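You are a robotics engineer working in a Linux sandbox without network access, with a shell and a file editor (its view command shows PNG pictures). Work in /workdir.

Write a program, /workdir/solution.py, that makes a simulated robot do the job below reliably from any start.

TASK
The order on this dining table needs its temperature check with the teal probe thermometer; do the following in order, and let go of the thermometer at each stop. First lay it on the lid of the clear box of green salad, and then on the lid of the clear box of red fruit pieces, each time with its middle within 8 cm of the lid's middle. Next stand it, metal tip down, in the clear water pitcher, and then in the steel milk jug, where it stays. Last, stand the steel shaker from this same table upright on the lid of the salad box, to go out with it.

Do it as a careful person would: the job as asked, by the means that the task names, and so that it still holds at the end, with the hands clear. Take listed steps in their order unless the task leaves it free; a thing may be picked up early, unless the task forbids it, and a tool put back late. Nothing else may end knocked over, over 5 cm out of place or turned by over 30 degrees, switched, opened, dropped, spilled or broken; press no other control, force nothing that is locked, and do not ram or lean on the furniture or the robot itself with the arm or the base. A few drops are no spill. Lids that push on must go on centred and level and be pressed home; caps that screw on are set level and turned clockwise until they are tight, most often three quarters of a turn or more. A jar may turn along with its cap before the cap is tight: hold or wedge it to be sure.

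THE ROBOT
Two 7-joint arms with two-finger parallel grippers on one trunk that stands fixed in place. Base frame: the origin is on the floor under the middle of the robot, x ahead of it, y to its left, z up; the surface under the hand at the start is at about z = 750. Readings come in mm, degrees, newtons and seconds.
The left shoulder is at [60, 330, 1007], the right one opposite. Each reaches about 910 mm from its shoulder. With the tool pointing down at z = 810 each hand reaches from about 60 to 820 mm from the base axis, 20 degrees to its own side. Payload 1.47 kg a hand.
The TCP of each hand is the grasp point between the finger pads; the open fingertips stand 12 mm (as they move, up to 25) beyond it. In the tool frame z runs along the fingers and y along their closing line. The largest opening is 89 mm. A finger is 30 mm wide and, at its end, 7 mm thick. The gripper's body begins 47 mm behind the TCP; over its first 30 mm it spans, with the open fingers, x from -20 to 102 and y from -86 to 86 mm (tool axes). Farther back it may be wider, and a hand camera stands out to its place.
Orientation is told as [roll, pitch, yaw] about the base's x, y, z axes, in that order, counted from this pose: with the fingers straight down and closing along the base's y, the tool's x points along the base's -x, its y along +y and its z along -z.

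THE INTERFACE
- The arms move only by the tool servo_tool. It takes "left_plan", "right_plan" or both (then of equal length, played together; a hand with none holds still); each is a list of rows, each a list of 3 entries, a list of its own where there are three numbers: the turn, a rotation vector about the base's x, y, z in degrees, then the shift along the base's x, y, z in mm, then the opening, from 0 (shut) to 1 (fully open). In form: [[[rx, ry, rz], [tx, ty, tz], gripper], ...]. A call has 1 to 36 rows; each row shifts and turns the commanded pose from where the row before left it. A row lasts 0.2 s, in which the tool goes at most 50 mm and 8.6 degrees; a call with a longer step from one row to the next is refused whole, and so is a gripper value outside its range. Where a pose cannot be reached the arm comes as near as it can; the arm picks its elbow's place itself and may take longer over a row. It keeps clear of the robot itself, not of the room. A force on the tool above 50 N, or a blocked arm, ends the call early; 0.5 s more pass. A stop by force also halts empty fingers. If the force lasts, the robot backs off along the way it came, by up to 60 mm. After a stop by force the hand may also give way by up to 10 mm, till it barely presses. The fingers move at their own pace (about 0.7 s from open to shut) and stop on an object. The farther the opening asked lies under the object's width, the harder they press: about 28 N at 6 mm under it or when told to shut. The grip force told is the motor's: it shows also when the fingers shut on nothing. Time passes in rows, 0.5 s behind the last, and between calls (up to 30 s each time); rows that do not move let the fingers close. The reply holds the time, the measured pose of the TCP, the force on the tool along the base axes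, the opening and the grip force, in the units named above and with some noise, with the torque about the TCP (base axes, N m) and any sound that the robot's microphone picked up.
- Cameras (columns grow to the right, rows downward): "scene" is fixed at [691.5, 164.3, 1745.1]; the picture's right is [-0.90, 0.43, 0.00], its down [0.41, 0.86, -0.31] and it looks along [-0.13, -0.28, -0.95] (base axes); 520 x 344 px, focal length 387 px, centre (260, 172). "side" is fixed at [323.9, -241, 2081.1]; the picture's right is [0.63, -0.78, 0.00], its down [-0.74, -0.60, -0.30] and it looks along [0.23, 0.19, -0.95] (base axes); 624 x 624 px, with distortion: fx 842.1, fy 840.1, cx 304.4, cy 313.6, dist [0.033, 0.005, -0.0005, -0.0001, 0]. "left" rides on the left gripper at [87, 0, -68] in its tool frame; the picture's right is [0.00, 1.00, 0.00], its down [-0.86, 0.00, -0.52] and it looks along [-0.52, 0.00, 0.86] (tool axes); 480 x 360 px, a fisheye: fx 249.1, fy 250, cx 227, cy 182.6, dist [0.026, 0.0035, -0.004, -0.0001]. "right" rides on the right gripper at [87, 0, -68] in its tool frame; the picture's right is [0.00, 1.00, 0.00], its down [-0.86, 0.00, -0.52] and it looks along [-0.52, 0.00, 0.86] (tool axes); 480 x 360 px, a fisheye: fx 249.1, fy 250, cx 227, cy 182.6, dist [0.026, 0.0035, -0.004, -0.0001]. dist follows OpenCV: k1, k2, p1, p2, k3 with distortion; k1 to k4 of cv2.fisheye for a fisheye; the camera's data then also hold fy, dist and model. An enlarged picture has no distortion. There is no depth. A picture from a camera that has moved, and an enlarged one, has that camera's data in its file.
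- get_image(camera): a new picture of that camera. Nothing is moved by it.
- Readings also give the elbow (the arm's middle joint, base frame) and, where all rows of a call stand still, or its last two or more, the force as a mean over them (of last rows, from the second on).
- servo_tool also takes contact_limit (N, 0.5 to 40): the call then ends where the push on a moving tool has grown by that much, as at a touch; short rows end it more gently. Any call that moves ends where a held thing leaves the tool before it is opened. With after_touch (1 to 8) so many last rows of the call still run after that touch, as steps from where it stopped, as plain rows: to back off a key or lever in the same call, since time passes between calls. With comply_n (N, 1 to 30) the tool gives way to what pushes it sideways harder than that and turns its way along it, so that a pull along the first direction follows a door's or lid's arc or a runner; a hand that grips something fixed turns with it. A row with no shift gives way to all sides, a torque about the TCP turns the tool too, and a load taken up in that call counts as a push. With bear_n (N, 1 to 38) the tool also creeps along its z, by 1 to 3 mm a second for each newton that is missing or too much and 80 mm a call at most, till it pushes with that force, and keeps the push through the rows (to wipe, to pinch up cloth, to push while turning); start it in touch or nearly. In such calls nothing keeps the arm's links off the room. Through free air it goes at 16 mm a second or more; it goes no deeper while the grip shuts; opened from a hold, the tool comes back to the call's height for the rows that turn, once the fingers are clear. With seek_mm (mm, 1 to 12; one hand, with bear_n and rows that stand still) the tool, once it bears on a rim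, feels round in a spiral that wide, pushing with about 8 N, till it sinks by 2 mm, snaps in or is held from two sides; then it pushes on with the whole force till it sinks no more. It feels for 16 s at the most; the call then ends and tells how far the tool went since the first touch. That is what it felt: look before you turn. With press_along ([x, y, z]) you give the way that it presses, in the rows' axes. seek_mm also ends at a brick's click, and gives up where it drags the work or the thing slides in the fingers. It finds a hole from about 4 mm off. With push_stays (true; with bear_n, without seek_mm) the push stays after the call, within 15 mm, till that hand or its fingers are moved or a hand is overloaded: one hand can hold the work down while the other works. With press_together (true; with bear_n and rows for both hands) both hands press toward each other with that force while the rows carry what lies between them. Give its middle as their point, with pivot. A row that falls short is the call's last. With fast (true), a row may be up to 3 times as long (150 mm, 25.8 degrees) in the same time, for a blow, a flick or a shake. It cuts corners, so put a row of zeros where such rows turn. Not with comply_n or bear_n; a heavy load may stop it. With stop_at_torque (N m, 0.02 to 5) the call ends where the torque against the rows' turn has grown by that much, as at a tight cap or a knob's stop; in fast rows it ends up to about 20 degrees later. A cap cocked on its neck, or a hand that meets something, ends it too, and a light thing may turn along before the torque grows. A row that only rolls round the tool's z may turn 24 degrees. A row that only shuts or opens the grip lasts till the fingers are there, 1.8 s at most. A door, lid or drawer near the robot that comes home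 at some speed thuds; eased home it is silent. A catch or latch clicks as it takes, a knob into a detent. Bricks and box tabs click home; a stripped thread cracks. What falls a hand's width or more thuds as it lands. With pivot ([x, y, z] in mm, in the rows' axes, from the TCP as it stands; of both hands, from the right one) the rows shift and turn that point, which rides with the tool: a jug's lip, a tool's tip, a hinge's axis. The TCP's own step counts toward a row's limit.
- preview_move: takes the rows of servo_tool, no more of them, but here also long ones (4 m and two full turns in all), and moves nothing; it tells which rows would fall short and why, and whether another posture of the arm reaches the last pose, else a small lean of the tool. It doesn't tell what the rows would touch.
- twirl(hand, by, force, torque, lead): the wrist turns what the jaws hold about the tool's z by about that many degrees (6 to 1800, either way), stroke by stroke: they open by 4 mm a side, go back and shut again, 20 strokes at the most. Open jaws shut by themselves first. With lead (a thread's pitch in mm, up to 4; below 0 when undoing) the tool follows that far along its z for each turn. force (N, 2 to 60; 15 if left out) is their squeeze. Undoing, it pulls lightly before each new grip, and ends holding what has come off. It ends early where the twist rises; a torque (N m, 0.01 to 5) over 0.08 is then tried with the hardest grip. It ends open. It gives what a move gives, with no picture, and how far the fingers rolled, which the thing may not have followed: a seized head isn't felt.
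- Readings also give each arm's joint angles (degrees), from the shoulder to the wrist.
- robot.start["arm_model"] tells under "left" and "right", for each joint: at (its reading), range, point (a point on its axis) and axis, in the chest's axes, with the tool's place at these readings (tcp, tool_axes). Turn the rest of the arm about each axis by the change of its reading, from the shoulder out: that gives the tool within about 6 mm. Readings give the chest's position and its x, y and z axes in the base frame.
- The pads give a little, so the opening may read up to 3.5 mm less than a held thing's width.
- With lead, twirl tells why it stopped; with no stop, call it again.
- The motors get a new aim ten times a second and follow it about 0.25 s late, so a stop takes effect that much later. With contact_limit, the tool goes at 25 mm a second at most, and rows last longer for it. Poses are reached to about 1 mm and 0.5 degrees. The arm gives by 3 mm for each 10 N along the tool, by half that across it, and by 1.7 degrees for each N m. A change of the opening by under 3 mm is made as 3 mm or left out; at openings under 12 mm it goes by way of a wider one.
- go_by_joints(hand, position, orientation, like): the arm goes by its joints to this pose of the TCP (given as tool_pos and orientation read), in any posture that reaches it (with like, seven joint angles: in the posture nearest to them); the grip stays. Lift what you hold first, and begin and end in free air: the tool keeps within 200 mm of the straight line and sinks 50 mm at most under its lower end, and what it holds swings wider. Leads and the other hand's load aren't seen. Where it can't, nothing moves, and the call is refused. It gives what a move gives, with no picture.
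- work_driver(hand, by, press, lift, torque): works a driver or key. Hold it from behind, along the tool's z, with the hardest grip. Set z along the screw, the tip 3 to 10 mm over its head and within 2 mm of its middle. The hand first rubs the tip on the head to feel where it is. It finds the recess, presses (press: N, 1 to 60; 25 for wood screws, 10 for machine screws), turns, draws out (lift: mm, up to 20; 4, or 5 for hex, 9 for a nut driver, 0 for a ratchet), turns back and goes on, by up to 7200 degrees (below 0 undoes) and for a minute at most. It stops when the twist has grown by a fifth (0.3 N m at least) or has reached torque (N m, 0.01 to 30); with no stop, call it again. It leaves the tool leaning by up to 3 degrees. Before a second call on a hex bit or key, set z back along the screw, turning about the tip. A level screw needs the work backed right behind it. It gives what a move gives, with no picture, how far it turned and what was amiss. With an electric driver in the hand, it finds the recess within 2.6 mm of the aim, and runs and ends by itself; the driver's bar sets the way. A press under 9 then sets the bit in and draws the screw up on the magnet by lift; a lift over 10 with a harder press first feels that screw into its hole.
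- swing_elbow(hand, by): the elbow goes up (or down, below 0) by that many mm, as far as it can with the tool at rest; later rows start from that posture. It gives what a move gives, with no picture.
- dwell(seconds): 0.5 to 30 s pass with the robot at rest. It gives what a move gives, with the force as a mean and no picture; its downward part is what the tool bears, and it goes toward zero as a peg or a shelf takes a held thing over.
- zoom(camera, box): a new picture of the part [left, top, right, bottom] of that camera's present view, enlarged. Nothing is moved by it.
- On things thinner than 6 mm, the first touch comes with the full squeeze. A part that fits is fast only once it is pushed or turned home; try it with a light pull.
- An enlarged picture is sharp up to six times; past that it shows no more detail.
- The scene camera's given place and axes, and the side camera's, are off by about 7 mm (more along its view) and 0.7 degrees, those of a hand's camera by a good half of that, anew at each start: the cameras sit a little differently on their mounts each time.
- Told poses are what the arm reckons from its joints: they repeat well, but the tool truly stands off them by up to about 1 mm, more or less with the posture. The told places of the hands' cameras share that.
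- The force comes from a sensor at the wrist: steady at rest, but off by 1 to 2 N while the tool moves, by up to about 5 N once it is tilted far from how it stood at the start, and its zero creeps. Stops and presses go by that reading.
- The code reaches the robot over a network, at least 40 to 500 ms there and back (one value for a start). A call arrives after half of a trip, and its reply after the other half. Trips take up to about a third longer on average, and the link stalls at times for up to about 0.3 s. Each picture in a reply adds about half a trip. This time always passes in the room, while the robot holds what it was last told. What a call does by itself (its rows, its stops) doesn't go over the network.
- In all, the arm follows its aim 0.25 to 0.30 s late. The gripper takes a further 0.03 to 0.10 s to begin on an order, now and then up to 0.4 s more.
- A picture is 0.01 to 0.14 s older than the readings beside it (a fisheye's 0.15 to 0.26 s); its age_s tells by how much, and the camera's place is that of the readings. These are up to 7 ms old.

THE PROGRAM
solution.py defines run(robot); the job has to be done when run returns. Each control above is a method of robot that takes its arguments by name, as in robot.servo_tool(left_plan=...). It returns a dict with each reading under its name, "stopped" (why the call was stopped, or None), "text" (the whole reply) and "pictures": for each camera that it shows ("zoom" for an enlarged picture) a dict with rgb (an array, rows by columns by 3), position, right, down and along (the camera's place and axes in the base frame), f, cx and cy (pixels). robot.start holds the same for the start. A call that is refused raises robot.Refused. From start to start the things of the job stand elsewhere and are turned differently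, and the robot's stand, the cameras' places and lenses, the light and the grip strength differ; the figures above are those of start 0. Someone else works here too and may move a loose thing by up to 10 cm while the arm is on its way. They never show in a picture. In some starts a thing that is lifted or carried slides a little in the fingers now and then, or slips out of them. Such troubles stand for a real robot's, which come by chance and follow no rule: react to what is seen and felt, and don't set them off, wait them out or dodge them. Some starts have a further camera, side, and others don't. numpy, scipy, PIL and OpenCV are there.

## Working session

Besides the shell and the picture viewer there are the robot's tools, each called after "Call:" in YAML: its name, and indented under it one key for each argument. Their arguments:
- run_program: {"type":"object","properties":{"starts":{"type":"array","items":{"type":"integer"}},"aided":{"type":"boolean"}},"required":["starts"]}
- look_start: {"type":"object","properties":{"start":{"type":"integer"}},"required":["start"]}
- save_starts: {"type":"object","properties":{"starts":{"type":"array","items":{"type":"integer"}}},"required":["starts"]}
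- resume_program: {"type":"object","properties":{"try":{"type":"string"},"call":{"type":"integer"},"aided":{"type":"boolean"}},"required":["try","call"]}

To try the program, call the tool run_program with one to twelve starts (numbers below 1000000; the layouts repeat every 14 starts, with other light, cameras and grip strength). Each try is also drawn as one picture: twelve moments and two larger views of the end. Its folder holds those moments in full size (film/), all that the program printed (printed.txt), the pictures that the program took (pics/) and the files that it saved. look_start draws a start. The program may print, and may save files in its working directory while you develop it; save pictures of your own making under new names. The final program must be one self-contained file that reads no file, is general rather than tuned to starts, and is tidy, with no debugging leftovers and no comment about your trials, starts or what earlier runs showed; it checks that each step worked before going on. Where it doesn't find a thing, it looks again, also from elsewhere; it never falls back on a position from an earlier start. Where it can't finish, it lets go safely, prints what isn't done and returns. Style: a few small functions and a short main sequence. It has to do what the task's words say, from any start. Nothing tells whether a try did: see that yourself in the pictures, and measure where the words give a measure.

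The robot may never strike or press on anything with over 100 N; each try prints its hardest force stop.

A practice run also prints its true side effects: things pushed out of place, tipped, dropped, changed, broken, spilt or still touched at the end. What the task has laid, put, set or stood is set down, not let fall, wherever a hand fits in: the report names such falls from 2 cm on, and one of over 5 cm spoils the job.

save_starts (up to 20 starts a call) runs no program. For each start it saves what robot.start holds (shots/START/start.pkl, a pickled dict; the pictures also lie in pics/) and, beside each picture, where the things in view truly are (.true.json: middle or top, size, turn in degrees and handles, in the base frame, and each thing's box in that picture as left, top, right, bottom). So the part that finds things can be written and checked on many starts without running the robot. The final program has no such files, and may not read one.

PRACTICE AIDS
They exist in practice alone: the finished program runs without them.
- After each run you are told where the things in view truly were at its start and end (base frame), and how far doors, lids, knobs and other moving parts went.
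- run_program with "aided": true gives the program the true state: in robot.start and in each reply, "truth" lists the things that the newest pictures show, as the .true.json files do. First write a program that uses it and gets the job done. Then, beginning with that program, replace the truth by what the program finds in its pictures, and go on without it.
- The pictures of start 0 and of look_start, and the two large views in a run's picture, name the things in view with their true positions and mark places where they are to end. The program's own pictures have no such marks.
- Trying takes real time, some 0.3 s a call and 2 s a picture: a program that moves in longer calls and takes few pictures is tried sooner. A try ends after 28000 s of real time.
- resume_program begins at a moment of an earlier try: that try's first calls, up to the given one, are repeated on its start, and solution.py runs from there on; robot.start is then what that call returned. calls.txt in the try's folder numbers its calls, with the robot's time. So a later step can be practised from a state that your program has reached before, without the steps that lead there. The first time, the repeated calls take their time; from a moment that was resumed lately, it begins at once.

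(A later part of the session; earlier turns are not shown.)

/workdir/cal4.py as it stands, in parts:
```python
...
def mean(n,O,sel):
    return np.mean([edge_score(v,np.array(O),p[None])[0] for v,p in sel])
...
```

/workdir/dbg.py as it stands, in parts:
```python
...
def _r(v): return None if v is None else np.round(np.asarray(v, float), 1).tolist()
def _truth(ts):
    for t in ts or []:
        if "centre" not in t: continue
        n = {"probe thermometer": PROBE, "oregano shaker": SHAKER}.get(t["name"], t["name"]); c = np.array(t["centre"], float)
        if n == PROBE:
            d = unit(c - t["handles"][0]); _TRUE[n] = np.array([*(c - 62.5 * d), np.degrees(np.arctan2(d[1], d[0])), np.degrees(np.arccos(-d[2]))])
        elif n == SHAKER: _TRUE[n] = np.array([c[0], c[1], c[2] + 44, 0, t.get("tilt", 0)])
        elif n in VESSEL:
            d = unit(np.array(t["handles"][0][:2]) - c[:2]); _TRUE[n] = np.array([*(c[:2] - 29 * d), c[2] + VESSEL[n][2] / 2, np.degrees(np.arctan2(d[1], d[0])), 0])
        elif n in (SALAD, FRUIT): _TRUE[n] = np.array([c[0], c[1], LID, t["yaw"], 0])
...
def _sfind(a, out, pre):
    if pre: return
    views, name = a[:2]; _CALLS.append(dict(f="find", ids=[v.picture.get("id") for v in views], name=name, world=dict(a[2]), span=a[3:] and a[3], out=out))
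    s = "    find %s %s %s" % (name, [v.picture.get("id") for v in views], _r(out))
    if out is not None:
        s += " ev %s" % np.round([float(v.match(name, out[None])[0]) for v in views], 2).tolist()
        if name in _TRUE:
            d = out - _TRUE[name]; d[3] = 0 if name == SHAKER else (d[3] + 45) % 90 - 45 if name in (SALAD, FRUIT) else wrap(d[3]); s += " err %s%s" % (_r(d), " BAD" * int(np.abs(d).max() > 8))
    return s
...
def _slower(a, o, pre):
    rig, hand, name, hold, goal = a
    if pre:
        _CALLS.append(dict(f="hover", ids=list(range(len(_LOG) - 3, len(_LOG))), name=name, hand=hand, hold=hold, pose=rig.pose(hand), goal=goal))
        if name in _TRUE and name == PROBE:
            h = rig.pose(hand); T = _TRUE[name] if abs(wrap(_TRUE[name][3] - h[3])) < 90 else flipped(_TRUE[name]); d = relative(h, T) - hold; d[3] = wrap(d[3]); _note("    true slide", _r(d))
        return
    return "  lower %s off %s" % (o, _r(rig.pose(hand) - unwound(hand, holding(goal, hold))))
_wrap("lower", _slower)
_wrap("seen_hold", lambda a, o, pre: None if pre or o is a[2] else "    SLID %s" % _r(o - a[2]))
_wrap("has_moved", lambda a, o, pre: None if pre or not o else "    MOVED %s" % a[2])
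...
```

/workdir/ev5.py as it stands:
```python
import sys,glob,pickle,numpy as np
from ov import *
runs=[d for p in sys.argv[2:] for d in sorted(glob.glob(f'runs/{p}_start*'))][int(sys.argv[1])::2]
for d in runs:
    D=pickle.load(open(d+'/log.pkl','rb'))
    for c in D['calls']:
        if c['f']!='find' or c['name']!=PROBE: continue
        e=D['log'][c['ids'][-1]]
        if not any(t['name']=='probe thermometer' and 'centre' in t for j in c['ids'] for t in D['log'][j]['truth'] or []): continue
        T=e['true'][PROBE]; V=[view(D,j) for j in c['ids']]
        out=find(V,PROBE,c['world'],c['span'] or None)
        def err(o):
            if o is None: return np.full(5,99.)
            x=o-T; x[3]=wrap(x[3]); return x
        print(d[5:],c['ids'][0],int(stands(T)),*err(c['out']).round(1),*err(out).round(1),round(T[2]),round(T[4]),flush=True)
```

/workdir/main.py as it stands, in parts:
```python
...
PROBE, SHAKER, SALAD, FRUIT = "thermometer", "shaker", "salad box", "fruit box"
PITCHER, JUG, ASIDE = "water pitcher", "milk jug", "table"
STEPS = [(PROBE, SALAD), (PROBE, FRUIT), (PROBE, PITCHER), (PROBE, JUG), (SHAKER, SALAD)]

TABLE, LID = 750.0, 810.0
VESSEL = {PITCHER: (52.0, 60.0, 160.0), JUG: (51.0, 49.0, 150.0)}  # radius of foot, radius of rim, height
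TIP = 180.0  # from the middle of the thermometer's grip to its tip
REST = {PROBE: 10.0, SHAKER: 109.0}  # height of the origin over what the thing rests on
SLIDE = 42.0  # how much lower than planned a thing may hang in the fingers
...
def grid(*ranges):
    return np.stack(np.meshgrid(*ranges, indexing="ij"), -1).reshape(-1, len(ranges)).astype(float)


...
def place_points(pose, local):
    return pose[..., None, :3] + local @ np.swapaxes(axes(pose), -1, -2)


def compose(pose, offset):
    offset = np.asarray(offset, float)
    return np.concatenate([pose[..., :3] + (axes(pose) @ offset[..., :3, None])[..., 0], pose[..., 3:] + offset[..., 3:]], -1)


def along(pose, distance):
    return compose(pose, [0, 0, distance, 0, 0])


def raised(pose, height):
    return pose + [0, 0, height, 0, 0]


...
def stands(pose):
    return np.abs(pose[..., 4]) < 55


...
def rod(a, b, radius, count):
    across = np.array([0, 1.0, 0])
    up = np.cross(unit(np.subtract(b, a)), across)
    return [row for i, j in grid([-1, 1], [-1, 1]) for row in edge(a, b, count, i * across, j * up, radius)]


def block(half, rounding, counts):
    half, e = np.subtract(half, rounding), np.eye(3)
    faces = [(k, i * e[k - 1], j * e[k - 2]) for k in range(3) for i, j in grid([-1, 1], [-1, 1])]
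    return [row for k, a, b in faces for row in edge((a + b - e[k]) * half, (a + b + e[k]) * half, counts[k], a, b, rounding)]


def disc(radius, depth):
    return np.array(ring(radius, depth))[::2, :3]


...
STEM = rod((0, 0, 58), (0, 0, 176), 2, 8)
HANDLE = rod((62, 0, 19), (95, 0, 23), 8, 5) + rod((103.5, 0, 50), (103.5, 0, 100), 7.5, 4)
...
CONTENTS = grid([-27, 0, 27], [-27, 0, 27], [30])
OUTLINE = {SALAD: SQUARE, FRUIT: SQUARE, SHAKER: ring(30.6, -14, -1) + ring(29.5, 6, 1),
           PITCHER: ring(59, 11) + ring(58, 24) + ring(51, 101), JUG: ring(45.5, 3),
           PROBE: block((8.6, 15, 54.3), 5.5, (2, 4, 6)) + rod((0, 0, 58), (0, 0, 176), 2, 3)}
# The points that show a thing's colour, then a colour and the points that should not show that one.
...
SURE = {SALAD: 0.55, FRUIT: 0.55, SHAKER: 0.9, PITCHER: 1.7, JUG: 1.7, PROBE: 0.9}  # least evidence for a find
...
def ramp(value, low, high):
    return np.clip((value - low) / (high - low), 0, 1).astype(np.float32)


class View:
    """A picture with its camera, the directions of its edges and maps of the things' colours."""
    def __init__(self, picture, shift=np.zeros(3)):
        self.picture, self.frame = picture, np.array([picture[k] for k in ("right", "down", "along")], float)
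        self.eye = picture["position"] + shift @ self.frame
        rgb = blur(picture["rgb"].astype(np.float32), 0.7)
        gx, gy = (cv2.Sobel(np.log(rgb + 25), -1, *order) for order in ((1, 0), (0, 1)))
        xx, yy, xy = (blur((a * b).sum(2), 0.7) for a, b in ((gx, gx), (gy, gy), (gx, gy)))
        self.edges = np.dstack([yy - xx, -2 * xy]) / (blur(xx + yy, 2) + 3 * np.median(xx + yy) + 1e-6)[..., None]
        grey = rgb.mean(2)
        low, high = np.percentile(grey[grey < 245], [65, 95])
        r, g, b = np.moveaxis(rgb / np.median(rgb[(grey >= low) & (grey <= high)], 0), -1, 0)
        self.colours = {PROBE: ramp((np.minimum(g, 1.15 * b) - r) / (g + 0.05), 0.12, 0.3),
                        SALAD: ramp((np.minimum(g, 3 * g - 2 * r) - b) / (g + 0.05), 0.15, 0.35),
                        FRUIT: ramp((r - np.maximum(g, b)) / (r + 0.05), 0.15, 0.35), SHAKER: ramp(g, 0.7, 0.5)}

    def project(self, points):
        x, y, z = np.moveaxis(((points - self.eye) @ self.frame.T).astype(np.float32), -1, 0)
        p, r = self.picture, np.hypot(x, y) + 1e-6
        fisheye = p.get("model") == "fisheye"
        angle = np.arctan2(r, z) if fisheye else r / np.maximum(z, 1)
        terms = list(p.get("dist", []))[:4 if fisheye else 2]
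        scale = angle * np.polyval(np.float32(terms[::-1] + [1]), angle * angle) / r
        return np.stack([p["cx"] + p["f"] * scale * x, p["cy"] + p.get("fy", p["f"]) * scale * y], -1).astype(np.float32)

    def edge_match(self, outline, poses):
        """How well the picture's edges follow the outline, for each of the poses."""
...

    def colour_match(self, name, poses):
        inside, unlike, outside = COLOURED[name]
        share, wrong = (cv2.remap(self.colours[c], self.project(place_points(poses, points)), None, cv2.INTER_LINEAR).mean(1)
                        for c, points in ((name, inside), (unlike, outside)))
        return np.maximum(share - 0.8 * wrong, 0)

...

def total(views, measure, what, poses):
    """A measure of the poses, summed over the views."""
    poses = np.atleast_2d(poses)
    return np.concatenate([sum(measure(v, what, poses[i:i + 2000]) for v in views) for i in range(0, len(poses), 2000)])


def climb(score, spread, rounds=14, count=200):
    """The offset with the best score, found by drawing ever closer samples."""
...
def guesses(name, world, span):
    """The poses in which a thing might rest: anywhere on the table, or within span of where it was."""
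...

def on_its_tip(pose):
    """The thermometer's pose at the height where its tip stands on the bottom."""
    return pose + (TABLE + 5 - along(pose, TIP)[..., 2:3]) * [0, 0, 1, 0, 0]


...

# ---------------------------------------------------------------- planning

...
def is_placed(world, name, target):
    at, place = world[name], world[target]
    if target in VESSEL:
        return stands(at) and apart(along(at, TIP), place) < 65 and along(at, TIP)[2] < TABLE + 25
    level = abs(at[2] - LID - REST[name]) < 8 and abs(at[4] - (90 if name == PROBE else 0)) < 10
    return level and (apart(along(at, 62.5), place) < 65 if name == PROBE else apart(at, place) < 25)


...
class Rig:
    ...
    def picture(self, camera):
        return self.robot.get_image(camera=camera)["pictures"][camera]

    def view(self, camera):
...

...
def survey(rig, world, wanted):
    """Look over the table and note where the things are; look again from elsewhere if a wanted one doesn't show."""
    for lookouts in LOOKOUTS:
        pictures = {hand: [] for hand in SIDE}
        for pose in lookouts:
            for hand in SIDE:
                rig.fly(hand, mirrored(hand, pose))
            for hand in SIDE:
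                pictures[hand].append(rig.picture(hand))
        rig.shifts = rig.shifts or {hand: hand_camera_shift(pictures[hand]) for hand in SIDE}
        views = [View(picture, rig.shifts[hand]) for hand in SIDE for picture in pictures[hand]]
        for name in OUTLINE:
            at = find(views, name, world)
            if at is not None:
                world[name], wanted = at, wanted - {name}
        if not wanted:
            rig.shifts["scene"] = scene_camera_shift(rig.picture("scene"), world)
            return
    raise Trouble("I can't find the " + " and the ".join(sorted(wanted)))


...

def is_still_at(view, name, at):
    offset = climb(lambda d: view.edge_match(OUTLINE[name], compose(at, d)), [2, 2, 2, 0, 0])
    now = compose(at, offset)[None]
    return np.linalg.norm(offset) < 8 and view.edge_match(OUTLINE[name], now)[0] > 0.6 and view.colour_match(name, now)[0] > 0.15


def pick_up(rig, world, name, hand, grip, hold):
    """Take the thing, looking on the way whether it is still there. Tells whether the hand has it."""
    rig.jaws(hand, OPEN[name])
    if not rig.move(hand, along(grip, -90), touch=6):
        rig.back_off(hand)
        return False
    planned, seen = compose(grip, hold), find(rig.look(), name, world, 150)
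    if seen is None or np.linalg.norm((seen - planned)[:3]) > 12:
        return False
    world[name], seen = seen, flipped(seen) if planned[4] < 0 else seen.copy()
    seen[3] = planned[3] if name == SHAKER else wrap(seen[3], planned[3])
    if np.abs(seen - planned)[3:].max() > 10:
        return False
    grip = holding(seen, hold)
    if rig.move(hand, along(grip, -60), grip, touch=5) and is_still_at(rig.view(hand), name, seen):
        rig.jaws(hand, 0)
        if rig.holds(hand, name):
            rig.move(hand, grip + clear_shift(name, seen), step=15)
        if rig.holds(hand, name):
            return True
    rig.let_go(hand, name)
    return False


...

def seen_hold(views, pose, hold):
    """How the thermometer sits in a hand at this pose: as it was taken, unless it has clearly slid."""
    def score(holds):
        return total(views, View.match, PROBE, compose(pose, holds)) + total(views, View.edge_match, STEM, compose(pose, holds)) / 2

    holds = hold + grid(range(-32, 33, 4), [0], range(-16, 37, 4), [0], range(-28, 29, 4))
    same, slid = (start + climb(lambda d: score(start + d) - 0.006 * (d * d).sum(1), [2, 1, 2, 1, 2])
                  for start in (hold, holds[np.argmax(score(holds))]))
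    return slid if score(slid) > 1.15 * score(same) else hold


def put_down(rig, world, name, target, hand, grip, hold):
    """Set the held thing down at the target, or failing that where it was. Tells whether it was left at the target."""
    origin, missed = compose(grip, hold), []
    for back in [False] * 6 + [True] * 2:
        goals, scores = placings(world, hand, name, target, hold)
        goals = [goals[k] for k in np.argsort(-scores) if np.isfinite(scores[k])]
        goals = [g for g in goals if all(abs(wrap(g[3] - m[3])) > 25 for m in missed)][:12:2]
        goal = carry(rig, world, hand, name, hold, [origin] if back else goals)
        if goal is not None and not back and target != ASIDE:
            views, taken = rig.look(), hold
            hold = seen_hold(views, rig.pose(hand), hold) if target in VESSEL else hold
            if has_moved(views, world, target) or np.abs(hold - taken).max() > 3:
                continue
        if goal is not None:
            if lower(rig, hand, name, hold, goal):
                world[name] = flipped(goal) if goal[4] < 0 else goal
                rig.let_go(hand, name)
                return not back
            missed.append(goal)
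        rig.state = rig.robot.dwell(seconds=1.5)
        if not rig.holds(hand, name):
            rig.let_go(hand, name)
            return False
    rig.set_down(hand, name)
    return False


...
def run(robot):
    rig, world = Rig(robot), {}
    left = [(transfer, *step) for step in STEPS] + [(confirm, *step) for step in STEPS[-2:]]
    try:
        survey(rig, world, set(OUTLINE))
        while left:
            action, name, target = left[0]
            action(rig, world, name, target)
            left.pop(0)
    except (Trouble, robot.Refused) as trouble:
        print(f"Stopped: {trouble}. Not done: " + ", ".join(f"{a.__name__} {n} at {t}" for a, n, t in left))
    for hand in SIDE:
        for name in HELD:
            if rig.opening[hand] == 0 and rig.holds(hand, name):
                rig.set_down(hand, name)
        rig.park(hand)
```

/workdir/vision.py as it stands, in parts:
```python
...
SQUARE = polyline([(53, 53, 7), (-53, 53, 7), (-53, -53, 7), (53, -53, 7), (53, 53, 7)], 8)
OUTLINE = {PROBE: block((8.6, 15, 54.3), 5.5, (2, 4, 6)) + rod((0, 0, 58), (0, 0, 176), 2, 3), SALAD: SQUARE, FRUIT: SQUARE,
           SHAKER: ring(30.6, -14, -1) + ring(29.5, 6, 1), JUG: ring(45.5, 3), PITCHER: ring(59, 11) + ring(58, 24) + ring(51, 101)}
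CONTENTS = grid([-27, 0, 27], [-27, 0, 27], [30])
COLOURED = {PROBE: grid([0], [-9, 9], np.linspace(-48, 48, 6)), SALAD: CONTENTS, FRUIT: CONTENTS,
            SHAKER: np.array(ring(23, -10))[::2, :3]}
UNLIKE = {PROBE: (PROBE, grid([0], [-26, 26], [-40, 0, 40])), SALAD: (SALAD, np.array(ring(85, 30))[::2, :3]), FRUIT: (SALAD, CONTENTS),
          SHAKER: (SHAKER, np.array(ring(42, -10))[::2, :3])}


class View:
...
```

View /workdir/v/ov.png

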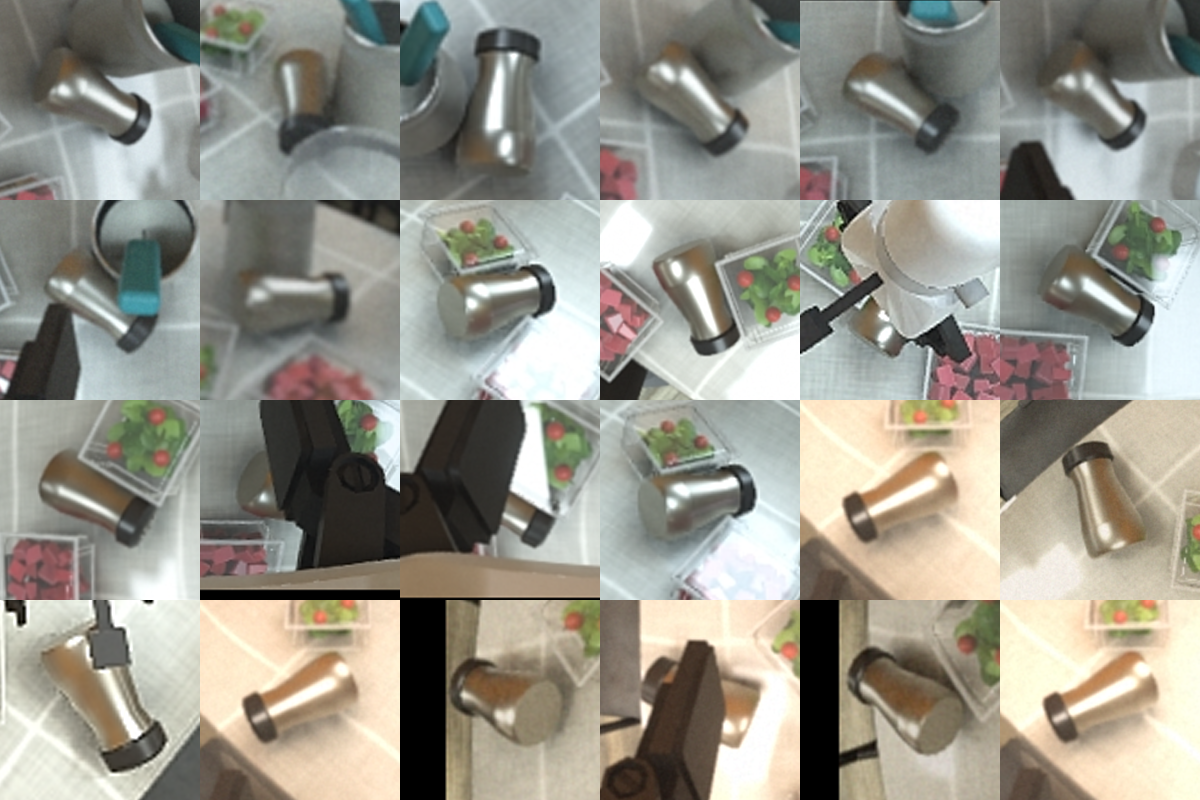

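```bash
cd /workdir && python3 - <<'E'
s=open('main.py').read()
def swap(a,b,new):
    global s
    i=s.index(a); j=s.index(b,i) if b else len(s); s=s[:i]+new+s[j:]
def rep(a,b):
    global s
    assert s.count(a)==1,(a,s.count(a)); s=s.replace(a,b)
rep('''PITCHER, JUG, ASIDE = "water pitcher", "milk jug", "table"
''','''PITCHER, JUG, ASIDE, EDGEWISE = "water pitcher", "milk jug", "table", "thermometer on its narrow side"
SHAPES = {SALAD: [SALAD], FRUIT: [FRUIT], SHAKER: [SHAKER], PITCHER: [PITCHER], JUG: [JUG], PROBE: [PROBE, EDGEWISE]}
''')
rep("REST = {PROBE: 10.0, SHAKER","REST = {PROBE: 10.0, EDGEWISE: 16.0, SHAKER")
swap('           PROBE: block((8.6','SURE = ','''           PROBE: block((8.6, 15, 54.3), 5.5, (2, 4, 6)) + rod((0, 0, 58), (0, 0, 176), 2, 3),
           EDGEWISE: block((15, 8.6, 54.3), 5.5, (4, 2, 6)) + rod((0, 0, 58), (0, 0, 176), 2, 3)}
GRIP = np.linspace(-48, 48, 6)
# A colour with the points that show it, then a colour with the points that should not show it.
COLOURED = {SALAD: [("green", CONTENTS), ("green", disc(85, 30))], FRUIT: [("red", CONTENTS), ("green", CONTENTS)],
            SHAKER: [("dark", disc(23, -10)), ("dark", disc(42, -10))],
            PROBE: [("teal", grid([0], [-9, 9], GRIP)), ("teal", grid([0], [-26, 26], [-40, 0, 40]))],
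            EDGEWISE: [("teal", grid([-8, 8], [0], GRIP)), ("teal", grid([0], [-26, 26], [-40, 0, 40]))]}
''')
swap('        self.colours = {','    def project(','''        self.colours = {"teal": ramp((np.minimum(g, 1.15 * b) - r) / (g + 0.05), 0.12, 0.3),
                        "green": ramp((np.minimum(g, 3 * g - 2 * r) - b) / (g + 0.05), 0.15, 0.35),
                        "red": ramp((r - np.maximum(g, b)) / (r + 0.05), 0.15, 0.35), "dark": ramp(g, 0.7, 0.5)}

''')
swap('    def colour_match(','def total(','''    def colour_match(self, shape, poses):
        share, wrong = (cv2.remap(self.colours[c], self.project(place_points(poses, points)), None, cv2.INTER_LINEAR).mean(1)
                        for c, points in COLOURED[shape])
        return np.maximum(share - 0.8 * wrong, 0)

    def match(self, shape, poses):
        edges = self.edge_match(OUTLINE[shape], poses)
        return self.colour_match(shape, poses) * (edges + 0.25) if shape in COLOURED else edges


''')
swap('def on_its_tip(','# ---------------------------------------------------------------- planning','''def grounded(pose):
    """A tilted thermometer's pose at the height where its lower end is on the table."""
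    low = np.minimum(along(pose, TIP)[..., 2:3] - 5, along(pose, -50)[..., 2:3] - 10)
    return pose + (TABLE - low) * [0, 0, 1, 0, 0]


def refine(views, shape, pose, spread, settle=np.asarray):
    return settle(compose(pose, climb(lambda d: total(views, View.match, shape, settle(compose(pose, d))), spread)))


def fit_lying(views, shape, guess):
    """A thermometer near the guess: flat on the table or a lid, or leaning with one end on the table."""
    flat = refine(views, shape, raised(guess, REST[shape] - REST[PROBE]), [0, 5, 6, 10, 0])
    ends = np.array([flat, flat + [0, 0, 0, 180, 0]])
    flat = refine(views, shape, ends[np.argmax(total(views, View.edge_match, STEM, ends))], [0, 2, 2, 2, 0])
    leaning = refine(views, shape, flat, [8, 2, 4, 2, 10])
    level, tilted = total(views, View.match, shape, [flat, leaning])
    if abs(leaning[4] - 90) > 9 and abs(leaning - grounded(leaning))[2] < 12 and tilted > 1.3 * level:
        return leaning
    support = LID if guess[2] > LID else TABLE
    return refine(views, shape, raised(flat, support + REST[shape] - flat[2]), [0, 2, 2, 1, 0])


def fit(views, shape, guess):
    """The pose near the guess that suits the views best."""
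    if shape in VESSEL:
        turned = refine(views, shape, guess, [3, 3, 0, 0, 0]) + grid([0], [0], [0], range(0, 360, 2), [0])
        return turned[np.argmax(total(views, View.edge_match, HANDLE, turned))]
    if shape not in SHAPES[PROBE]:
        return refine(views, shape, guess, [6, 6, 0, 0 if shape == SHAKER else 15, 0])
    if stands(guess):
        return refine(views, shape, refine(views, shape, guess, [4, 6, 0, 8, 2], grounded), [2, 2, 0, 2, 1], grounded)
    return fit_lying(views, shape, guess)


def find(views, name, world, span=None):
    """The pose of a thing, or None if the views don't show it for sure."""
    poses, best, evidence = guesses(name, world, span), None, SURE[name]
    if name in COLOURED:
        colour = total(views, View.colour_match, name, poses)
        poses = poses[colour >= np.sort(colour)[-2000:][0]]
    scores = total(views, View.match, name, poses)
    for _ in range(3):
        guess = poses[np.argmax(scores)]
        scores[np.linalg.norm(poses[:, :3] - guess[:3], axis=1) < 25] = -1
        for shape in SHAPES[name]:
            pose = fit(views, shape, guess)
            score = total(views, View.match, shape, pose)[0]
            if score > evidence:
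                best, evidence = pose, score
    return best


''')
rep("for name in OUTLINE:","for name in SHAPES:")
rep("survey(rig, world, set(OUTLINE))","survey(rig, world, set(SHAPES))")
swap('def is_still_at(','def pick_up(','''def is_still_at(view, name, at):
    for shape in SHAPES[name]:
        offset = climb(lambda d: view.edge_match(OUTLINE[shape], compose(at, d)), [2, 2, 2, 0, 0])
        now = compose(at, offset)[None]
        if np.linalg.norm(offset) < 8 and view.edge_match(OUTLINE[shape], now) > 0.6 and view.colour_match(shape, now) > 0.15:
            return True
    return False


''')
swap('def seen_hold(','    holds = hold + grid','''def seen_hold(rig, views, hand, hold):
    """How the thermometer sits in the hand: as it was taken, unless it has clearly slid."""
    pose, shape = rig.pose(hand), PROBE if rig.state[hand + "_width"] > 26 else EDGEWISE

    def score(holds):
        return total(views, View.match, shape, compose(pose, holds)) + total(views, View.edge_match, STEM, compose(pose, holds)) / 2

''')
rep("seen_hold(views, rig.pose(hand), hold)","seen_hold(rig, views, hand, hold)")
rep("level = abs(at[2] - LID - REST[name]) < 8","level = abs(at[2] - LID - REST[name]) < 10")
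open('main.py','w').write(s)
d=open('dbg.py').read()
d=d.replace('''None if pre or o is a[2] else "    SLID %s" % _r(o - a[2]))''','''None if pre or o is a[3] else "    SLID %s" % _r(o - a[3]))''')
d=d.replace('''np.round([float(v.match(name, out[None])[0]) for v in views], 2)''','''np.round([max(float(v.match(k, out[None])[0]) for k in SHAPES[name]) for v in views], 2)''')
d=d.replace('''def _truth(ts):
''','''_AGE = {}
def _truth(ts):
''').replace('''        if n == PROBE:
            d = unit''','''        _AGE[n] = len(_LOG)
        if n == PROBE:
            d = unit''').replace('''        if name in _TRUE:
            d = out''','''        if name in _TRUE and _AGE[name] >= views[0].picture["id"]:
            d = out''').replace('''if name in _TRUE and name == PROBE:''','''if name in _TRUE and name == PROBE and _AGE[name] >= len(_LOG) - 3 and np.abs(_LOG[-1]["poses"][hand] - rig.pose(hand)).max() < 3:''')
open('dbg.py','w').write(d)
E
cat > st5.py <<'E'
import numpy as np,sys
R=[l.split() for f in ('e0.txt','e1.txt') for l in open(f)]
A=np.array([r[1:] for r in R],float); np.set_printoptions(suppress=True,linewidth=150)
for st in (0,1):
    B=A[A[:,1]==st]; print(st,len(B))
    for k in (2,7): print('  rms',np.sqrt((np.minimum(np.abs(B[:,k:k+5]),20)**2).mean(0)).round(1),'p95',np.percentile(np.abs(B[:,k:k+5]),95,0).round(1))
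for r,a in zip(R,A):
    if np.abs(a[7:12]).max()>7 or abs(a[9])>4: print(r[0],r[1],r[2],'new',*r[8:])
E
export OMP_NUM_THREADS=1; (python3 ev5.py 0 012 011 > e0.txt &  python3 ev5.py 1 012 011 > e1.txt ; wait); python3 st5.py
```

```text
Still running in the background as job /tmp/bash_jobs.1000/592cc0a7cef0 (pid 4855).
```

```bash
cd /workdir; cat /tmp/bash_jobs.1000/592cc0a7cef0/rc; cat /tmp/bash_jobs.1000/592cc0a7cef0/stdout | tail -60; cat /tmp/bash_jobs.1000/592cc0a7cef0/stderr | tail; ls
```

```text
aided_main.py
c0.txt
c1.txt
cal1.py
cal2.py
cal3.py
cal4.py
cases.pkl
chain.py
data.py
dbg.py
drop.py
e0.txt
e1.txt
ev.py
ev1.py
ev2.py
ev3.py
ev4.py
ev5.py
ev6.py
fing.pkl
geo.py
lay.pkl
layouts.py
m1.py
m2.py
main.py
mklay.py
mont.py
motion.py
mp.py
nohold.py
odd.sh
ov.py
pics
runs
shots
solution.py
st5.py
start0
t1.py
t2.py
t3.py
t4.py
tab.py
testplan.py
truecam.pkl
v
vis0.py
vis1.py
vision.pycat: /tmp/bash_jobs.1000/592cc0a7cef0/rc: No such file or directory
```

```bash
cd /workdir; sed -n 1,420p main.py
```

```text
"""Temperature check of a table order: lay and stand the thermometer at four stops, then set the shaker on the salad.

A pose is (x, y, z, azimuth, tilt) in mm and degrees: its z axis leans by tilt from straight down toward the azimuth,
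and its y axis stays level. The z axis runs along a hand's fingers, from the thermometer's grip to its tip, and down
through all other things. Their origins are the middle of the grip, of the shaker's cap, of a lid and of a rim.
"""
import cv2
import numpy as np
from scipy.spatial.transform import Rotation

PROBE, SHAKER, SALAD, FRUIT = "thermometer", "shaker", "salad box", "fruit box"
PITCHER, JUG, ASIDE, EDGEWISE = "water pitcher", "milk jug", "table", "thermometer on its narrow side"
SHAPES = {SALAD: [SALAD], FRUIT: [FRUIT], SHAKER: [SHAKER], PITCHER: [PITCHER], JUG: [JUG], PROBE: [PROBE, EDGEWISE]}
STEPS = [(PROBE, SALAD), (PROBE, FRUIT), (PROBE, PITCHER), (PROBE, JUG), (SHAKER, SALAD)]

TABLE, LID = 750.0, 810.0
VESSEL = {PITCHER: (52.0, 60.0, 160.0), JUG: (51.0, 49.0, 150.0)}  # radius of foot, radius of rim, height
TIP = 180.0  # from the middle of the thermometer's grip to its tip
REST = {PROBE: 10.0, EDGEWISE: 16.0, SHAKER: 109.0}  # height of the origin over what the thing rests on
SLIDE = 42.0  # how much lower than planned a thing may hang in the fingers
OPEN = {PROBE: 54.0, SHAKER: 88.9}
HELD = {PROBE: (1.5, 37.0), SHAKER: (55.0, 69.0)}
LOAD = {PROBE: np.array([(0, 0, z, 17) for z in (-40, -15, 15, 40)] + [(0, 0, z, 4) for z in range(70, 181, 22)], float),
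        SHAKER: np.array([(0, 0, 0, 33), (0, 0, 45, 33), (0, 0, 80, 40)], float)}  # as balls: x, y, z, radius

SIDE = {"left": 1, "right": -1}
REACH = 636.0  # from shoulder to wrist
STATION = (350, 450, 1120, -50, 62)  # hand poses are the left hand's; the right one mirrors them
LOOKOUTS = [[(400, 200, 1160, 0, 25), (650, 170, 1130, 0, 33), STATION],
            [(480, 320, 1150, -25, 35), (720, 260, 1110, -15, 40), (350, 150, 1170, 0, 15), STATION]]


class Trouble(Exception):
    """The job can't go on."""


# ---------------------------------------------------------------- poses

def unit(v):
    return v / (np.linalg.norm(v, axis=-1, keepdims=True) + 1e-9)


def grid(*ranges):
    return np.stack(np.meshgrid(*ranges, indexing="ij"), -1).reshape(-1, len(ranges)).astype(float)


def heading(degrees):
    return np.stack([np.cos(np.radians(degrees)), np.sin(np.radians(degrees))], -1)


def wrap(degrees, middle=0.0):
    return (degrees - middle + 180) % 360 - 180 + middle


def apart(a, b):
    return np.linalg.norm(a[..., :2] - b[..., :2], axis=-1)


def axes(pose):
    (c, s), (ct, st) = (np.moveaxis(heading(pose[..., k]), -1, 0) for k in (3, 4))
    return np.stack([np.stack(v, -1) for v in ((ct * c, ct * s, st), (s, -c, 0 * c), (st * c, st * s, -ct))], -1)


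def place_points(pose, local):
    return pose[..., None, :3] + local @ np.swapaxes(axes(pose), -1, -2)


def compose(pose, offset):
    offset = np.asarray(offset, float)
    return np.concatenate([pose[..., :3] + (axes(pose) @ offset[..., :3, None])[..., 0], pose[..., 3:] + offset[..., 3:]], -1)


def along(pose, distance):
    return compose(pose, [0, 0, distance, 0, 0])


def raised(pose, height):
    return pose + [0, 0, height, 0, 0]


def relative(pose, other):
    return np.array([*(other - pose)[:3] @ axes(pose), *(other - pose)[3:]])


def holding(thing, hold):
    """The pose of a hand that has the thing at the offset hold."""
    return compose(thing - [0, 0, 0, *hold[3:]], [*-hold[:3], 0, 0])


def flipped(pose):
    """The same pose, rolled half a turn about its z axis."""
    return pose * [1, 1, 1, 1, -1] + [0, 0, 0, 180, 0]


def line(way, step):
    """Poses along the way, at most step mm and step / 4 degrees apart."""
    poses = [way[0]]
    for a, b in zip(way, way[1:]):
        length = max(np.linalg.norm((b - a)[:3]), 4 * np.linalg.norm((b - a)[3:]))
        poses += list(np.linspace(a, b, int(length / step) + 2)[1:])
    return np.array(poses)


def stands(pose):
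    return np.abs(pose[..., 4]) < 55


# ---------------------------------------------------------------- seeing

def edge(a, b, count, face=(0, 0, 1), other=(0, 0, -1), rounding=0.0):
    """Rows of an outline: a point, its direction, the normals of the two faces that meet there, and their rounding."""
    a, b = np.array(a, float), np.array(b, float)
    return [[*(a + (b - a) * (i + 0.5) / count), *unit(b - a), *face, *other, rounding] for i in range(count)]


def polyline(corners, count):
    return [row for a, b in zip(corners, corners[1:]) for row in edge(a, b, count)]


def ring(radius, depth, end=0):
    """A circle that shows all round, or with end = -1 or 1 the upper or lower edge of a solid cylinder."""
    return [[radius * c, radius * s, depth, -s, c, 0, *((c, s, 0, 0, 0, end) if end else (0, 0, 1, 0, 0, -1)), 0]
            for c, s in heading(np.arange(0, 360, 15))]


def rod(a, b, radius, count):
    across = np.array([0, 1.0, 0])
    up = np.cross(unit(np.subtract(b, a)), across)
    return [row for i, j in grid([-1, 1], [-1, 1]) for row in edge(a, b, count, i * across, j * up, radius)]


def block(half, rounding, counts):
    half, e = np.subtract(half, rounding), np.eye(3)
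    faces = [(k, i * e[k - 1], j * e[k - 2]) for k in range(3) for i, j in grid([-1, 1], [-1, 1])]
    return [row for k, a, b in faces for row in edge((a + b - e[k]) * half, (a + b + e[k]) * half, counts[k], a, b, rounding)]


def disc(radius, depth):
    return np.array(ring(radius, depth))[::2, :3]


FINGER = np.array([(15, 52.8, -22), (15, 51.8, 0), (15, 51.8, 11.8), (15, 44.6, 11.8), (-14, 44.5, 11.6), (-14, 44.5, -25)])
FINGERS = polyline(FINGER, 6) + polyline(FINGER * [1, -1, 1], 6)
STEM = rod((0, 0, 58), (0, 0, 176), 2, 8)
HANDLE = rod((62, 0, 19), (95, 0, 23), 8, 5) + rod((103.5, 0, 50), (103.5, 0, 100), 7.5, 4)
SQUARE = polyline([(53, 53, 7), (-53, 53, 7), (-53, -53, 7), (53, -53, 7), (53, 53, 7)], 8)
CONTENTS = grid([-27, 0, 27], [-27, 0, 27], [30])
OUTLINE = {SALAD: SQUARE, FRUIT: SQUARE, SHAKER: ring(30.6, -14, -1) + ring(29.5, 6, 1),
           PITCHER: ring(59, 11) + ring(58, 24) + ring(51, 101), JUG: ring(45.5, 3),
           PROBE: block((8.6, 15, 54.3), 5.5, (2, 4, 6)) + rod((0, 0, 58), (0, 0, 176), 2, 3),
           EDGEWISE: block((15, 8.6, 54.3), 5.5, (4, 2, 6)) + rod((0, 0, 58), (0, 0, 176), 2, 3)}
GRIP = np.linspace(-48, 48, 6)
# A colour with the points that show it, then a colour with the points that should not show it.
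COLOURED = {SALAD: [("green", CONTENTS), ("green", disc(85, 30))], FRUIT: [("red", CONTENTS), ("green", CONTENTS)],
            SHAKER: [("dark", disc(23, -10)), ("dark", disc(42, -10))],
            PROBE: [("teal", grid([0], [-9, 9], GRIP)), ("teal", grid([0], [-26, 26], [-40, 0, 40]))],
            EDGEWISE: [("teal", grid([-8, 8], [0], GRIP)), ("teal", grid([0], [-26, 26], [-40, 0, 40]))]}
SURE = {SALAD: 0.55, FRUIT: 0.55, SHAKER: 0.9, PITCHER: 1.7, JUG: 1.7, PROBE: 0.9}  # least evidence for a find


def blur(image, sigma):
    return cv2.GaussianBlur(image, (0, 0), sigma)


def ramp(value, low, high):
    return np.clip((value - low) / (high - low), 0, 1).astype(np.float32)


class View:
    """A picture with its camera, the directions of its edges and maps of the things' colours."""

    def __init__(self, picture, shift=np.zeros(3)):
        self.picture, self.frame = picture, np.array([picture[k] for k in ("right", "down", "along")], float)
        self.eye = picture["position"] + shift @ self.frame
        rgb = blur(picture["rgb"].astype(np.float32), 0.7)
        gx, gy = (cv2.Sobel(np.log(rgb + 25), -1, *order) for order in ((1, 0), (0, 1)))
        xx, yy, xy = (blur((a * b).sum(2), 0.7) for a, b in ((gx, gx), (gy, gy), (gx, gy)))
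        self.edges = np.dstack([yy - xx, -2 * xy]) / (blur(xx + yy, 2) + 3 * np.median(xx + yy) + 1e-6)[..., None]
        grey = rgb.mean(2)
        low, high = np.percentile(grey[grey < 245], [65, 95])
        r, g, b = np.moveaxis(rgb / np.median(rgb[(grey >= low) & (grey <= high)], 0), -1, 0)
        self.colours = {"teal": ramp((np.minimum(g, 1.15 * b) - r) / (g + 0.05), 0.12, 0.3),
                        "green": ramp((np.minimum(g, 3 * g - 2 * r) - b) / (g + 0.05), 0.15, 0.35),
                        "red": ramp((r - np.maximum(g, b)) / (r + 0.05), 0.15, 0.35), "dark": ramp(g, 0.7, 0.5)}

    def project(self, points):
        x, y, z = np.moveaxis(((points - self.eye) @ self.frame.T).astype(np.float32), -1, 0)
        p, r = self.picture, np.hypot(x, y) + 1e-6
        fisheye = p.get("model") == "fisheye"
        angle = np.arctan2(r, z) if fisheye else r / np.maximum(z, 1)
        terms = list(p.get("dist", []))[:4 if fisheye else 2]
        scale = angle * np.polyval(np.float32(terms[::-1] + [1]), angle * angle) / r
        return np.stack([p["cx"] + p["f"] * scale * x, p["cy"] + p.get("fy", p["f"]) * scale * y], -1).astype(np.float32)

    def edge_match(self, outline, poses):
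        """How well the picture's edges follow the outline, for each of the poses."""
        points, runs, face, other, rounding = np.split(np.array(outline), [3, 6, 9, 12], 1)
        rays = np.einsum("nji,nj->ni", axes(poses), self.eye - poses[:, :3])[:, None] - points
        shown = np.einsum("nki,ki->nk", rays, face) * np.einsum("nki,ki->nk", rays, other) < 0
        if rounding.any():
            out = unit(np.cross(runs, rays))
            points = points + rounding * out * np.sign((out * (face + other)).sum(-1, keepdims=True))
        pixels = self.project(place_points(poses, points))
        a, b = np.moveaxis(unit(self.project(place_points(poses, points + runs)) - pixels), -1, 0)
        edges = cv2.remap(self.edges, pixels, None, cv2.INTER_LINEAR)
        return ((edges[..., 0] * (a * a - b * b) + edges[..., 1] * 2 * a * b) * shown).sum(1) / np.maximum(shown.sum(1), 1)

    def colour_match(self, shape, poses):
        share, wrong = (cv2.remap(self.colours[c], self.project(place_points(poses, points)), None, cv2.INTER_LINEAR).mean(1)
                        for c, points in COLOURED[shape])
        return np.maximum(share - 0.8 * wrong, 0)

    def match(self, shape, poses):
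        edges = self.edge_match(OUTLINE[shape], poses)
        return self.colour_match(shape, poses) * (edges + 0.25) if shape in COLOURED else edges


def total(views, measure, what, poses):
    """A measure of the poses, summed over the views."""
    poses = np.atleast_2d(poses)
    return np.concatenate([sum(measure(v, what, poses[i:i + 2000]) for v in views) for i in range(0, len(poses), 2000)])


def climb(score, spread, rounds=14, count=200):
    """The offset with the best score, found by drawing ever closer samples."""
    random = np.random.default_rng(0)
    mean, steps = np.zeros(len(spread)), np.diag(spread)
    for _ in range(rounds):
        tries = mean + random.standard_normal((count, len(steps))) @ steps
        best = tries[np.argsort(-score(tries))[:count // 10]]
        mean, steps = best.mean(0), (best - mean) / np.sqrt(len(best))
    return mean


def camera_shift(view, score, step):
    """How far a camera sits off its told place. score rates shifts of what it sees."""
    rate = lambda shifts: score(np.pad(-shifts @ view.frame, ((0, 0), (0, 2))))
    shifts = step * grid(range(-13, 14), range(-13, 14), range(-18, 19, 2))
    start = shifts[np.argmax(rate(shifts))]
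    return start + climb(lambda d: rate(start + d), [step, step, 2 * step])


def hand_camera_shift(pictures):
    """From the open fingers, which stay dark in the brightest of several pictures. The hand stands at pose zero."""
    ahead, right = unit(np.array([-0.5175, 0, -0.8557])), np.array([0, -1.0, 0])
    view = View(dict(pictures[0], rgb=np.max([p["rgb"] for p in pictures], 0), position=np.array([86.5, 0, 68]),
                     right=right, down=np.cross(ahead, right), along=ahead))
    return camera_shift(view, lambda moves: view.edge_match(FINGERS, moves), 1.0)


def scene_camera_shift(picture, world):
    view = View(picture)
    return camera_shift(view, lambda moves: sum(view.match(name, at + moves) for name, at in world.items()), 3.5)


def guesses(name, world, span):
    """The poses in which a thing might rest: anywhere on the table, or within span of where it was."""
    step = 5 if name in (PITCHER, JUG, SHAKER) else 10
    xs, ys = range(230, 1020, step), range(-470, 471, step)
    if name == PROBE:
        poses = np.vstack([grid(xs, ys, [TABLE + 10, TABLE + 40, LID + 10], range(0, 180, 20), [90])] +
                          [spots(PROBE, v, world[v], 3)[:36] for v in VESSEL if v in world])
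    elif name == SHAKER:
        poses = grid(xs, ys, [TABLE + REST[name], LID + REST[name]], [0], [0])
    else:
        poses = grid(xs, ys, *(([TABLE + VESSEL[name][2]], [0]) if name in VESSEL else ([LID], [0, 30, 60])), [0])
        for other in set(world) - {name, PROBE, SHAKER}:
            poses = poses[apart(poses, world[other]) > 90]
    return poses[apart(poses, world[name]) < span] if span else poses


def grounded(pose):
    """A tilted thermometer's pose at the height where its lower end is on the table."""
    low = np.minimum(along(pose, TIP)[..., 2:3] - 5, along(pose, -50)[..., 2:3] - 10)
    return pose + (TABLE - low) * [0, 0, 1, 0, 0]


def refine(views, shape, pose, spread, settle=np.asarray):
    return settle(compose(pose, climb(lambda d: total(views, View.match, shape, settle(compose(pose, d))), spread)))


def fit_lying(views, shape, guess):
    """A thermometer near the guess: flat on the table or a lid, or leaning with one end on the table."""
    flat = refine(views, shape, raised(guess, REST[shape] - REST[PROBE]), [0, 5, 6, 10, 0])
    ends = np.array([flat, flat + [0, 0, 0, 180, 0]])
    flat = refine(views, shape, ends[np.argmax(total(views, View.edge_match, STEM, ends))], [0, 2, 2, 2, 0])
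    leaning = refine(views, shape, flat, [8, 2, 4, 2, 10])
    level, tilted = total(views, View.match, shape, [flat, leaning])
    if abs(leaning[4] - 90) > 9 and abs(leaning - grounded(leaning))[2] < 12 and tilted > 1.3 * level:
        return leaning
    support = LID if guess[2] > LID else TABLE
    return refine(views, shape, raised(flat, support + REST[shape] - flat[2]), [0, 2, 2, 1, 0])


def fit(views, shape, guess):
    """The pose near the guess that suits the views best."""
    if shape in VESSEL:
        turned = refine(views, shape, guess, [3, 3, 0, 0, 0]) + grid([0], [0], [0], range(0, 360, 2), [0])
        return turned[np.argmax(total(views, View.edge_match, HANDLE, turned))]
    if shape not in SHAPES[PROBE]:
        return refine(views, shape, guess, [6, 6, 0, 0 if shape == SHAKER else 15, 0])
    if stands(guess):
        return refine(views, shape, refine(views, shape, guess, [4, 6, 0, 8, 2], grounded), [2, 2, 0, 2, 1], grounded)
    return fit_lying(views, shape, guess)


def find(views, name, world, span=None):
    """The pose of a thing, or None if the views don't show it for sure."""
    poses, best, evidence = guesses(name, world, span), None, SURE[name]
    if name in COLOURED:
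        colour = total(views, View.colour_match, name, poses)
        poses = poses[colour >= np.sort(colour)[-2000:][0]]
    scores = total(views, View.match, name, poses)
    for _ in range(3):
        guess = poses[np.argmax(scores)]
        scores[np.linalg.norm(poses[:, :3] - guess[:3], axis=1) < 25] = -1
        for shape in SHAPES[name]:
            pose = fit(views, shape, guess)
            score = total(views, View.match, shape, pose)[0]
            if score > evidence:
                best, evidence = pose, score
    return best


# ---------------------------------------------------------------- planning

def fingertip(width):
    """How far the fingers reach past the grasp point at this opening."""
    return 25 - 13 * ((width - 15) / 74) ** 2


def hand_balls(width):
    t, y = fingertip(width), width / 2
    pair = [(x, y + 5, t - 6, 7) for x in (-9, 9)] + [(x, y + 7, t - z, 8) for x in (-8, 8) for z in (18, 32)]
    pair += [(0, y + 10, t - 46, 16), (0, 41 + 0.37 * width, t - 74, 13), (0, 27, -72, 28), (0, 22, -110, 35), (0, 15, -148, 40)]
    single = [(0, 0, -190, 45), (0, 0, -235, 48), (-45, 0, -103, 25), (95, 0, -84, 20), (62, 0, -108, 12)]
    return np.array(pair + [(x, -y, z, r) for x, y, z, r in pair] + single, float)


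def posts(world, skip):
    """The things as upright cones: x, y, radius at the foot, radius at the top, height of the top."""
    cones = []
    for name, at in world.items():
        if name in skip:
            continue
        if name in VESSEL:
            cones.append((*at[:2], 58 if name == JUG else VESSEL[name][0], VESSEL[name][1], at[2]))
            cones += [(*(at[:2] + d * heading(at[3])), 14, 14, at[2] - 8) for d in (75, 102)]
        elif name in LOAD:
            cones += [(*p[:2], r, r, p[2] + min(r, 22)) for p, r in zip(place_points(at, LOAD[name][:, :3]), LOAD[name][:, 3])]
        else:
            cones += [(*at[:2], 55, 55, LID)] + [(*(at[:2] + 56 * heading(at[3] + a)), 18, 18, LID) for a in (45, 135, 225, 315)]
    return np.array(cones)


def gap(points, radii, cones):
    """The least room between a set of balls and the cones."""
    x, y, foot, rim, top = cones.T
    p = points[..., None, :]
    out = np.hypot(p[..., 0] - x, p[..., 1] - y) - foot - (rim - foot) * np.clip((p[..., 2] - TABLE) / (top - TABLE), 0, 1)
    up = p[..., 2] - top
    distance = np.hypot(np.maximum(out, 0), np.maximum(up, 0)) + np.minimum(np.maximum(out, up), 0)
    return (distance.min(-1) - radii).min(-1)


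def hand_gap(hand, pose, width, cones):
    balls = hand_balls(width)
    return np.minimum(gap(place_points(pose, balls[:, :3]), balls[:, 3], cones), gap(wrist(hand, pose)[..., None, :], 58, cones))


def load_gap(name, pose, cones):
    return gap(place_points(pose, LOAD[name][:, :3]), LOAD[name][:, 3], cones)


def shoulder(hand):
    return np.array([60.0, 330.0 * SIDE[hand], 1007.0])


def bearing(hand, pose):
    out = pose[..., :2] - shoulder(hand)[:2]
    return np.degrees(np.arctan2(out[..., 1], out[..., 0]))


def unwound(hand, pose):
    """The pose with the azimuth that twists the wrist least."""
    return np.array([*pose[:3], wrap(pose[3], bearing(hand, pose)), pose[4]])


def mirrored(hand, pose):
    return np.array(pose, float) * [1, SIDE[hand], 1, SIDE[hand], 1]


def wrist(hand, pose):
    z, flange = axes(pose)[..., 2], along(pose, -247)[..., :3]
    out = flange - shoulder(hand)
    return flange - 76 * unit(out - z * (out * z).sum(-1, keepdims=True))


def stretch(hand, pose):
    return np.linalg.norm(wrist(hand, pose) - shoulder(hand), axis=-1)


def overhead(hand, pose, z):
    """The pose raised to z if it is lower, and drawn in as far as the arm's length asks."""
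    options = raised(pose, max(z - pose[2], 0)) - np.outer(np.arange(0, 400, 10), [*heading(bearing(hand, pose)), 0, 0, 0])
    return options[np.argmax(stretch(hand, options) <= max(REACH - 20, stretch(hand, pose) + 0.1))]


def merit(hand, pose, room):
    """How good a pose is for the arm, given the room around the hand; -inf where it won't do."""
    reach, twist, tilt = stretch(hand, pose), np.abs(wrap(pose[..., 3] - bearing(hand, pose))), pose[..., 4]
    score = (np.minimum(room, 40) + 2 * np.minimum(room, 15) - 0.6 * np.maximum(reach - 580, 0)
             - 0.2 * np.maximum(300 - reach, 0) - 0.0015 * twist ** 2 - 0.01 * (tilt - 15) ** 2)
    return np.where((room > 2) & (reach > 190) & (reach < REACH) & (twist < 160) & (tilt > -31) & (tilt < 61), score, -np.inf)


def grasps(name, at):
    """Ways to take a thing: its pose, rolled to suit the hand, the hand's pose, and a bonus."""
    if name == SHAKER:
        for yaw, tilt in grid(range(0, 360, 15), range(0, 61, 10)):
```

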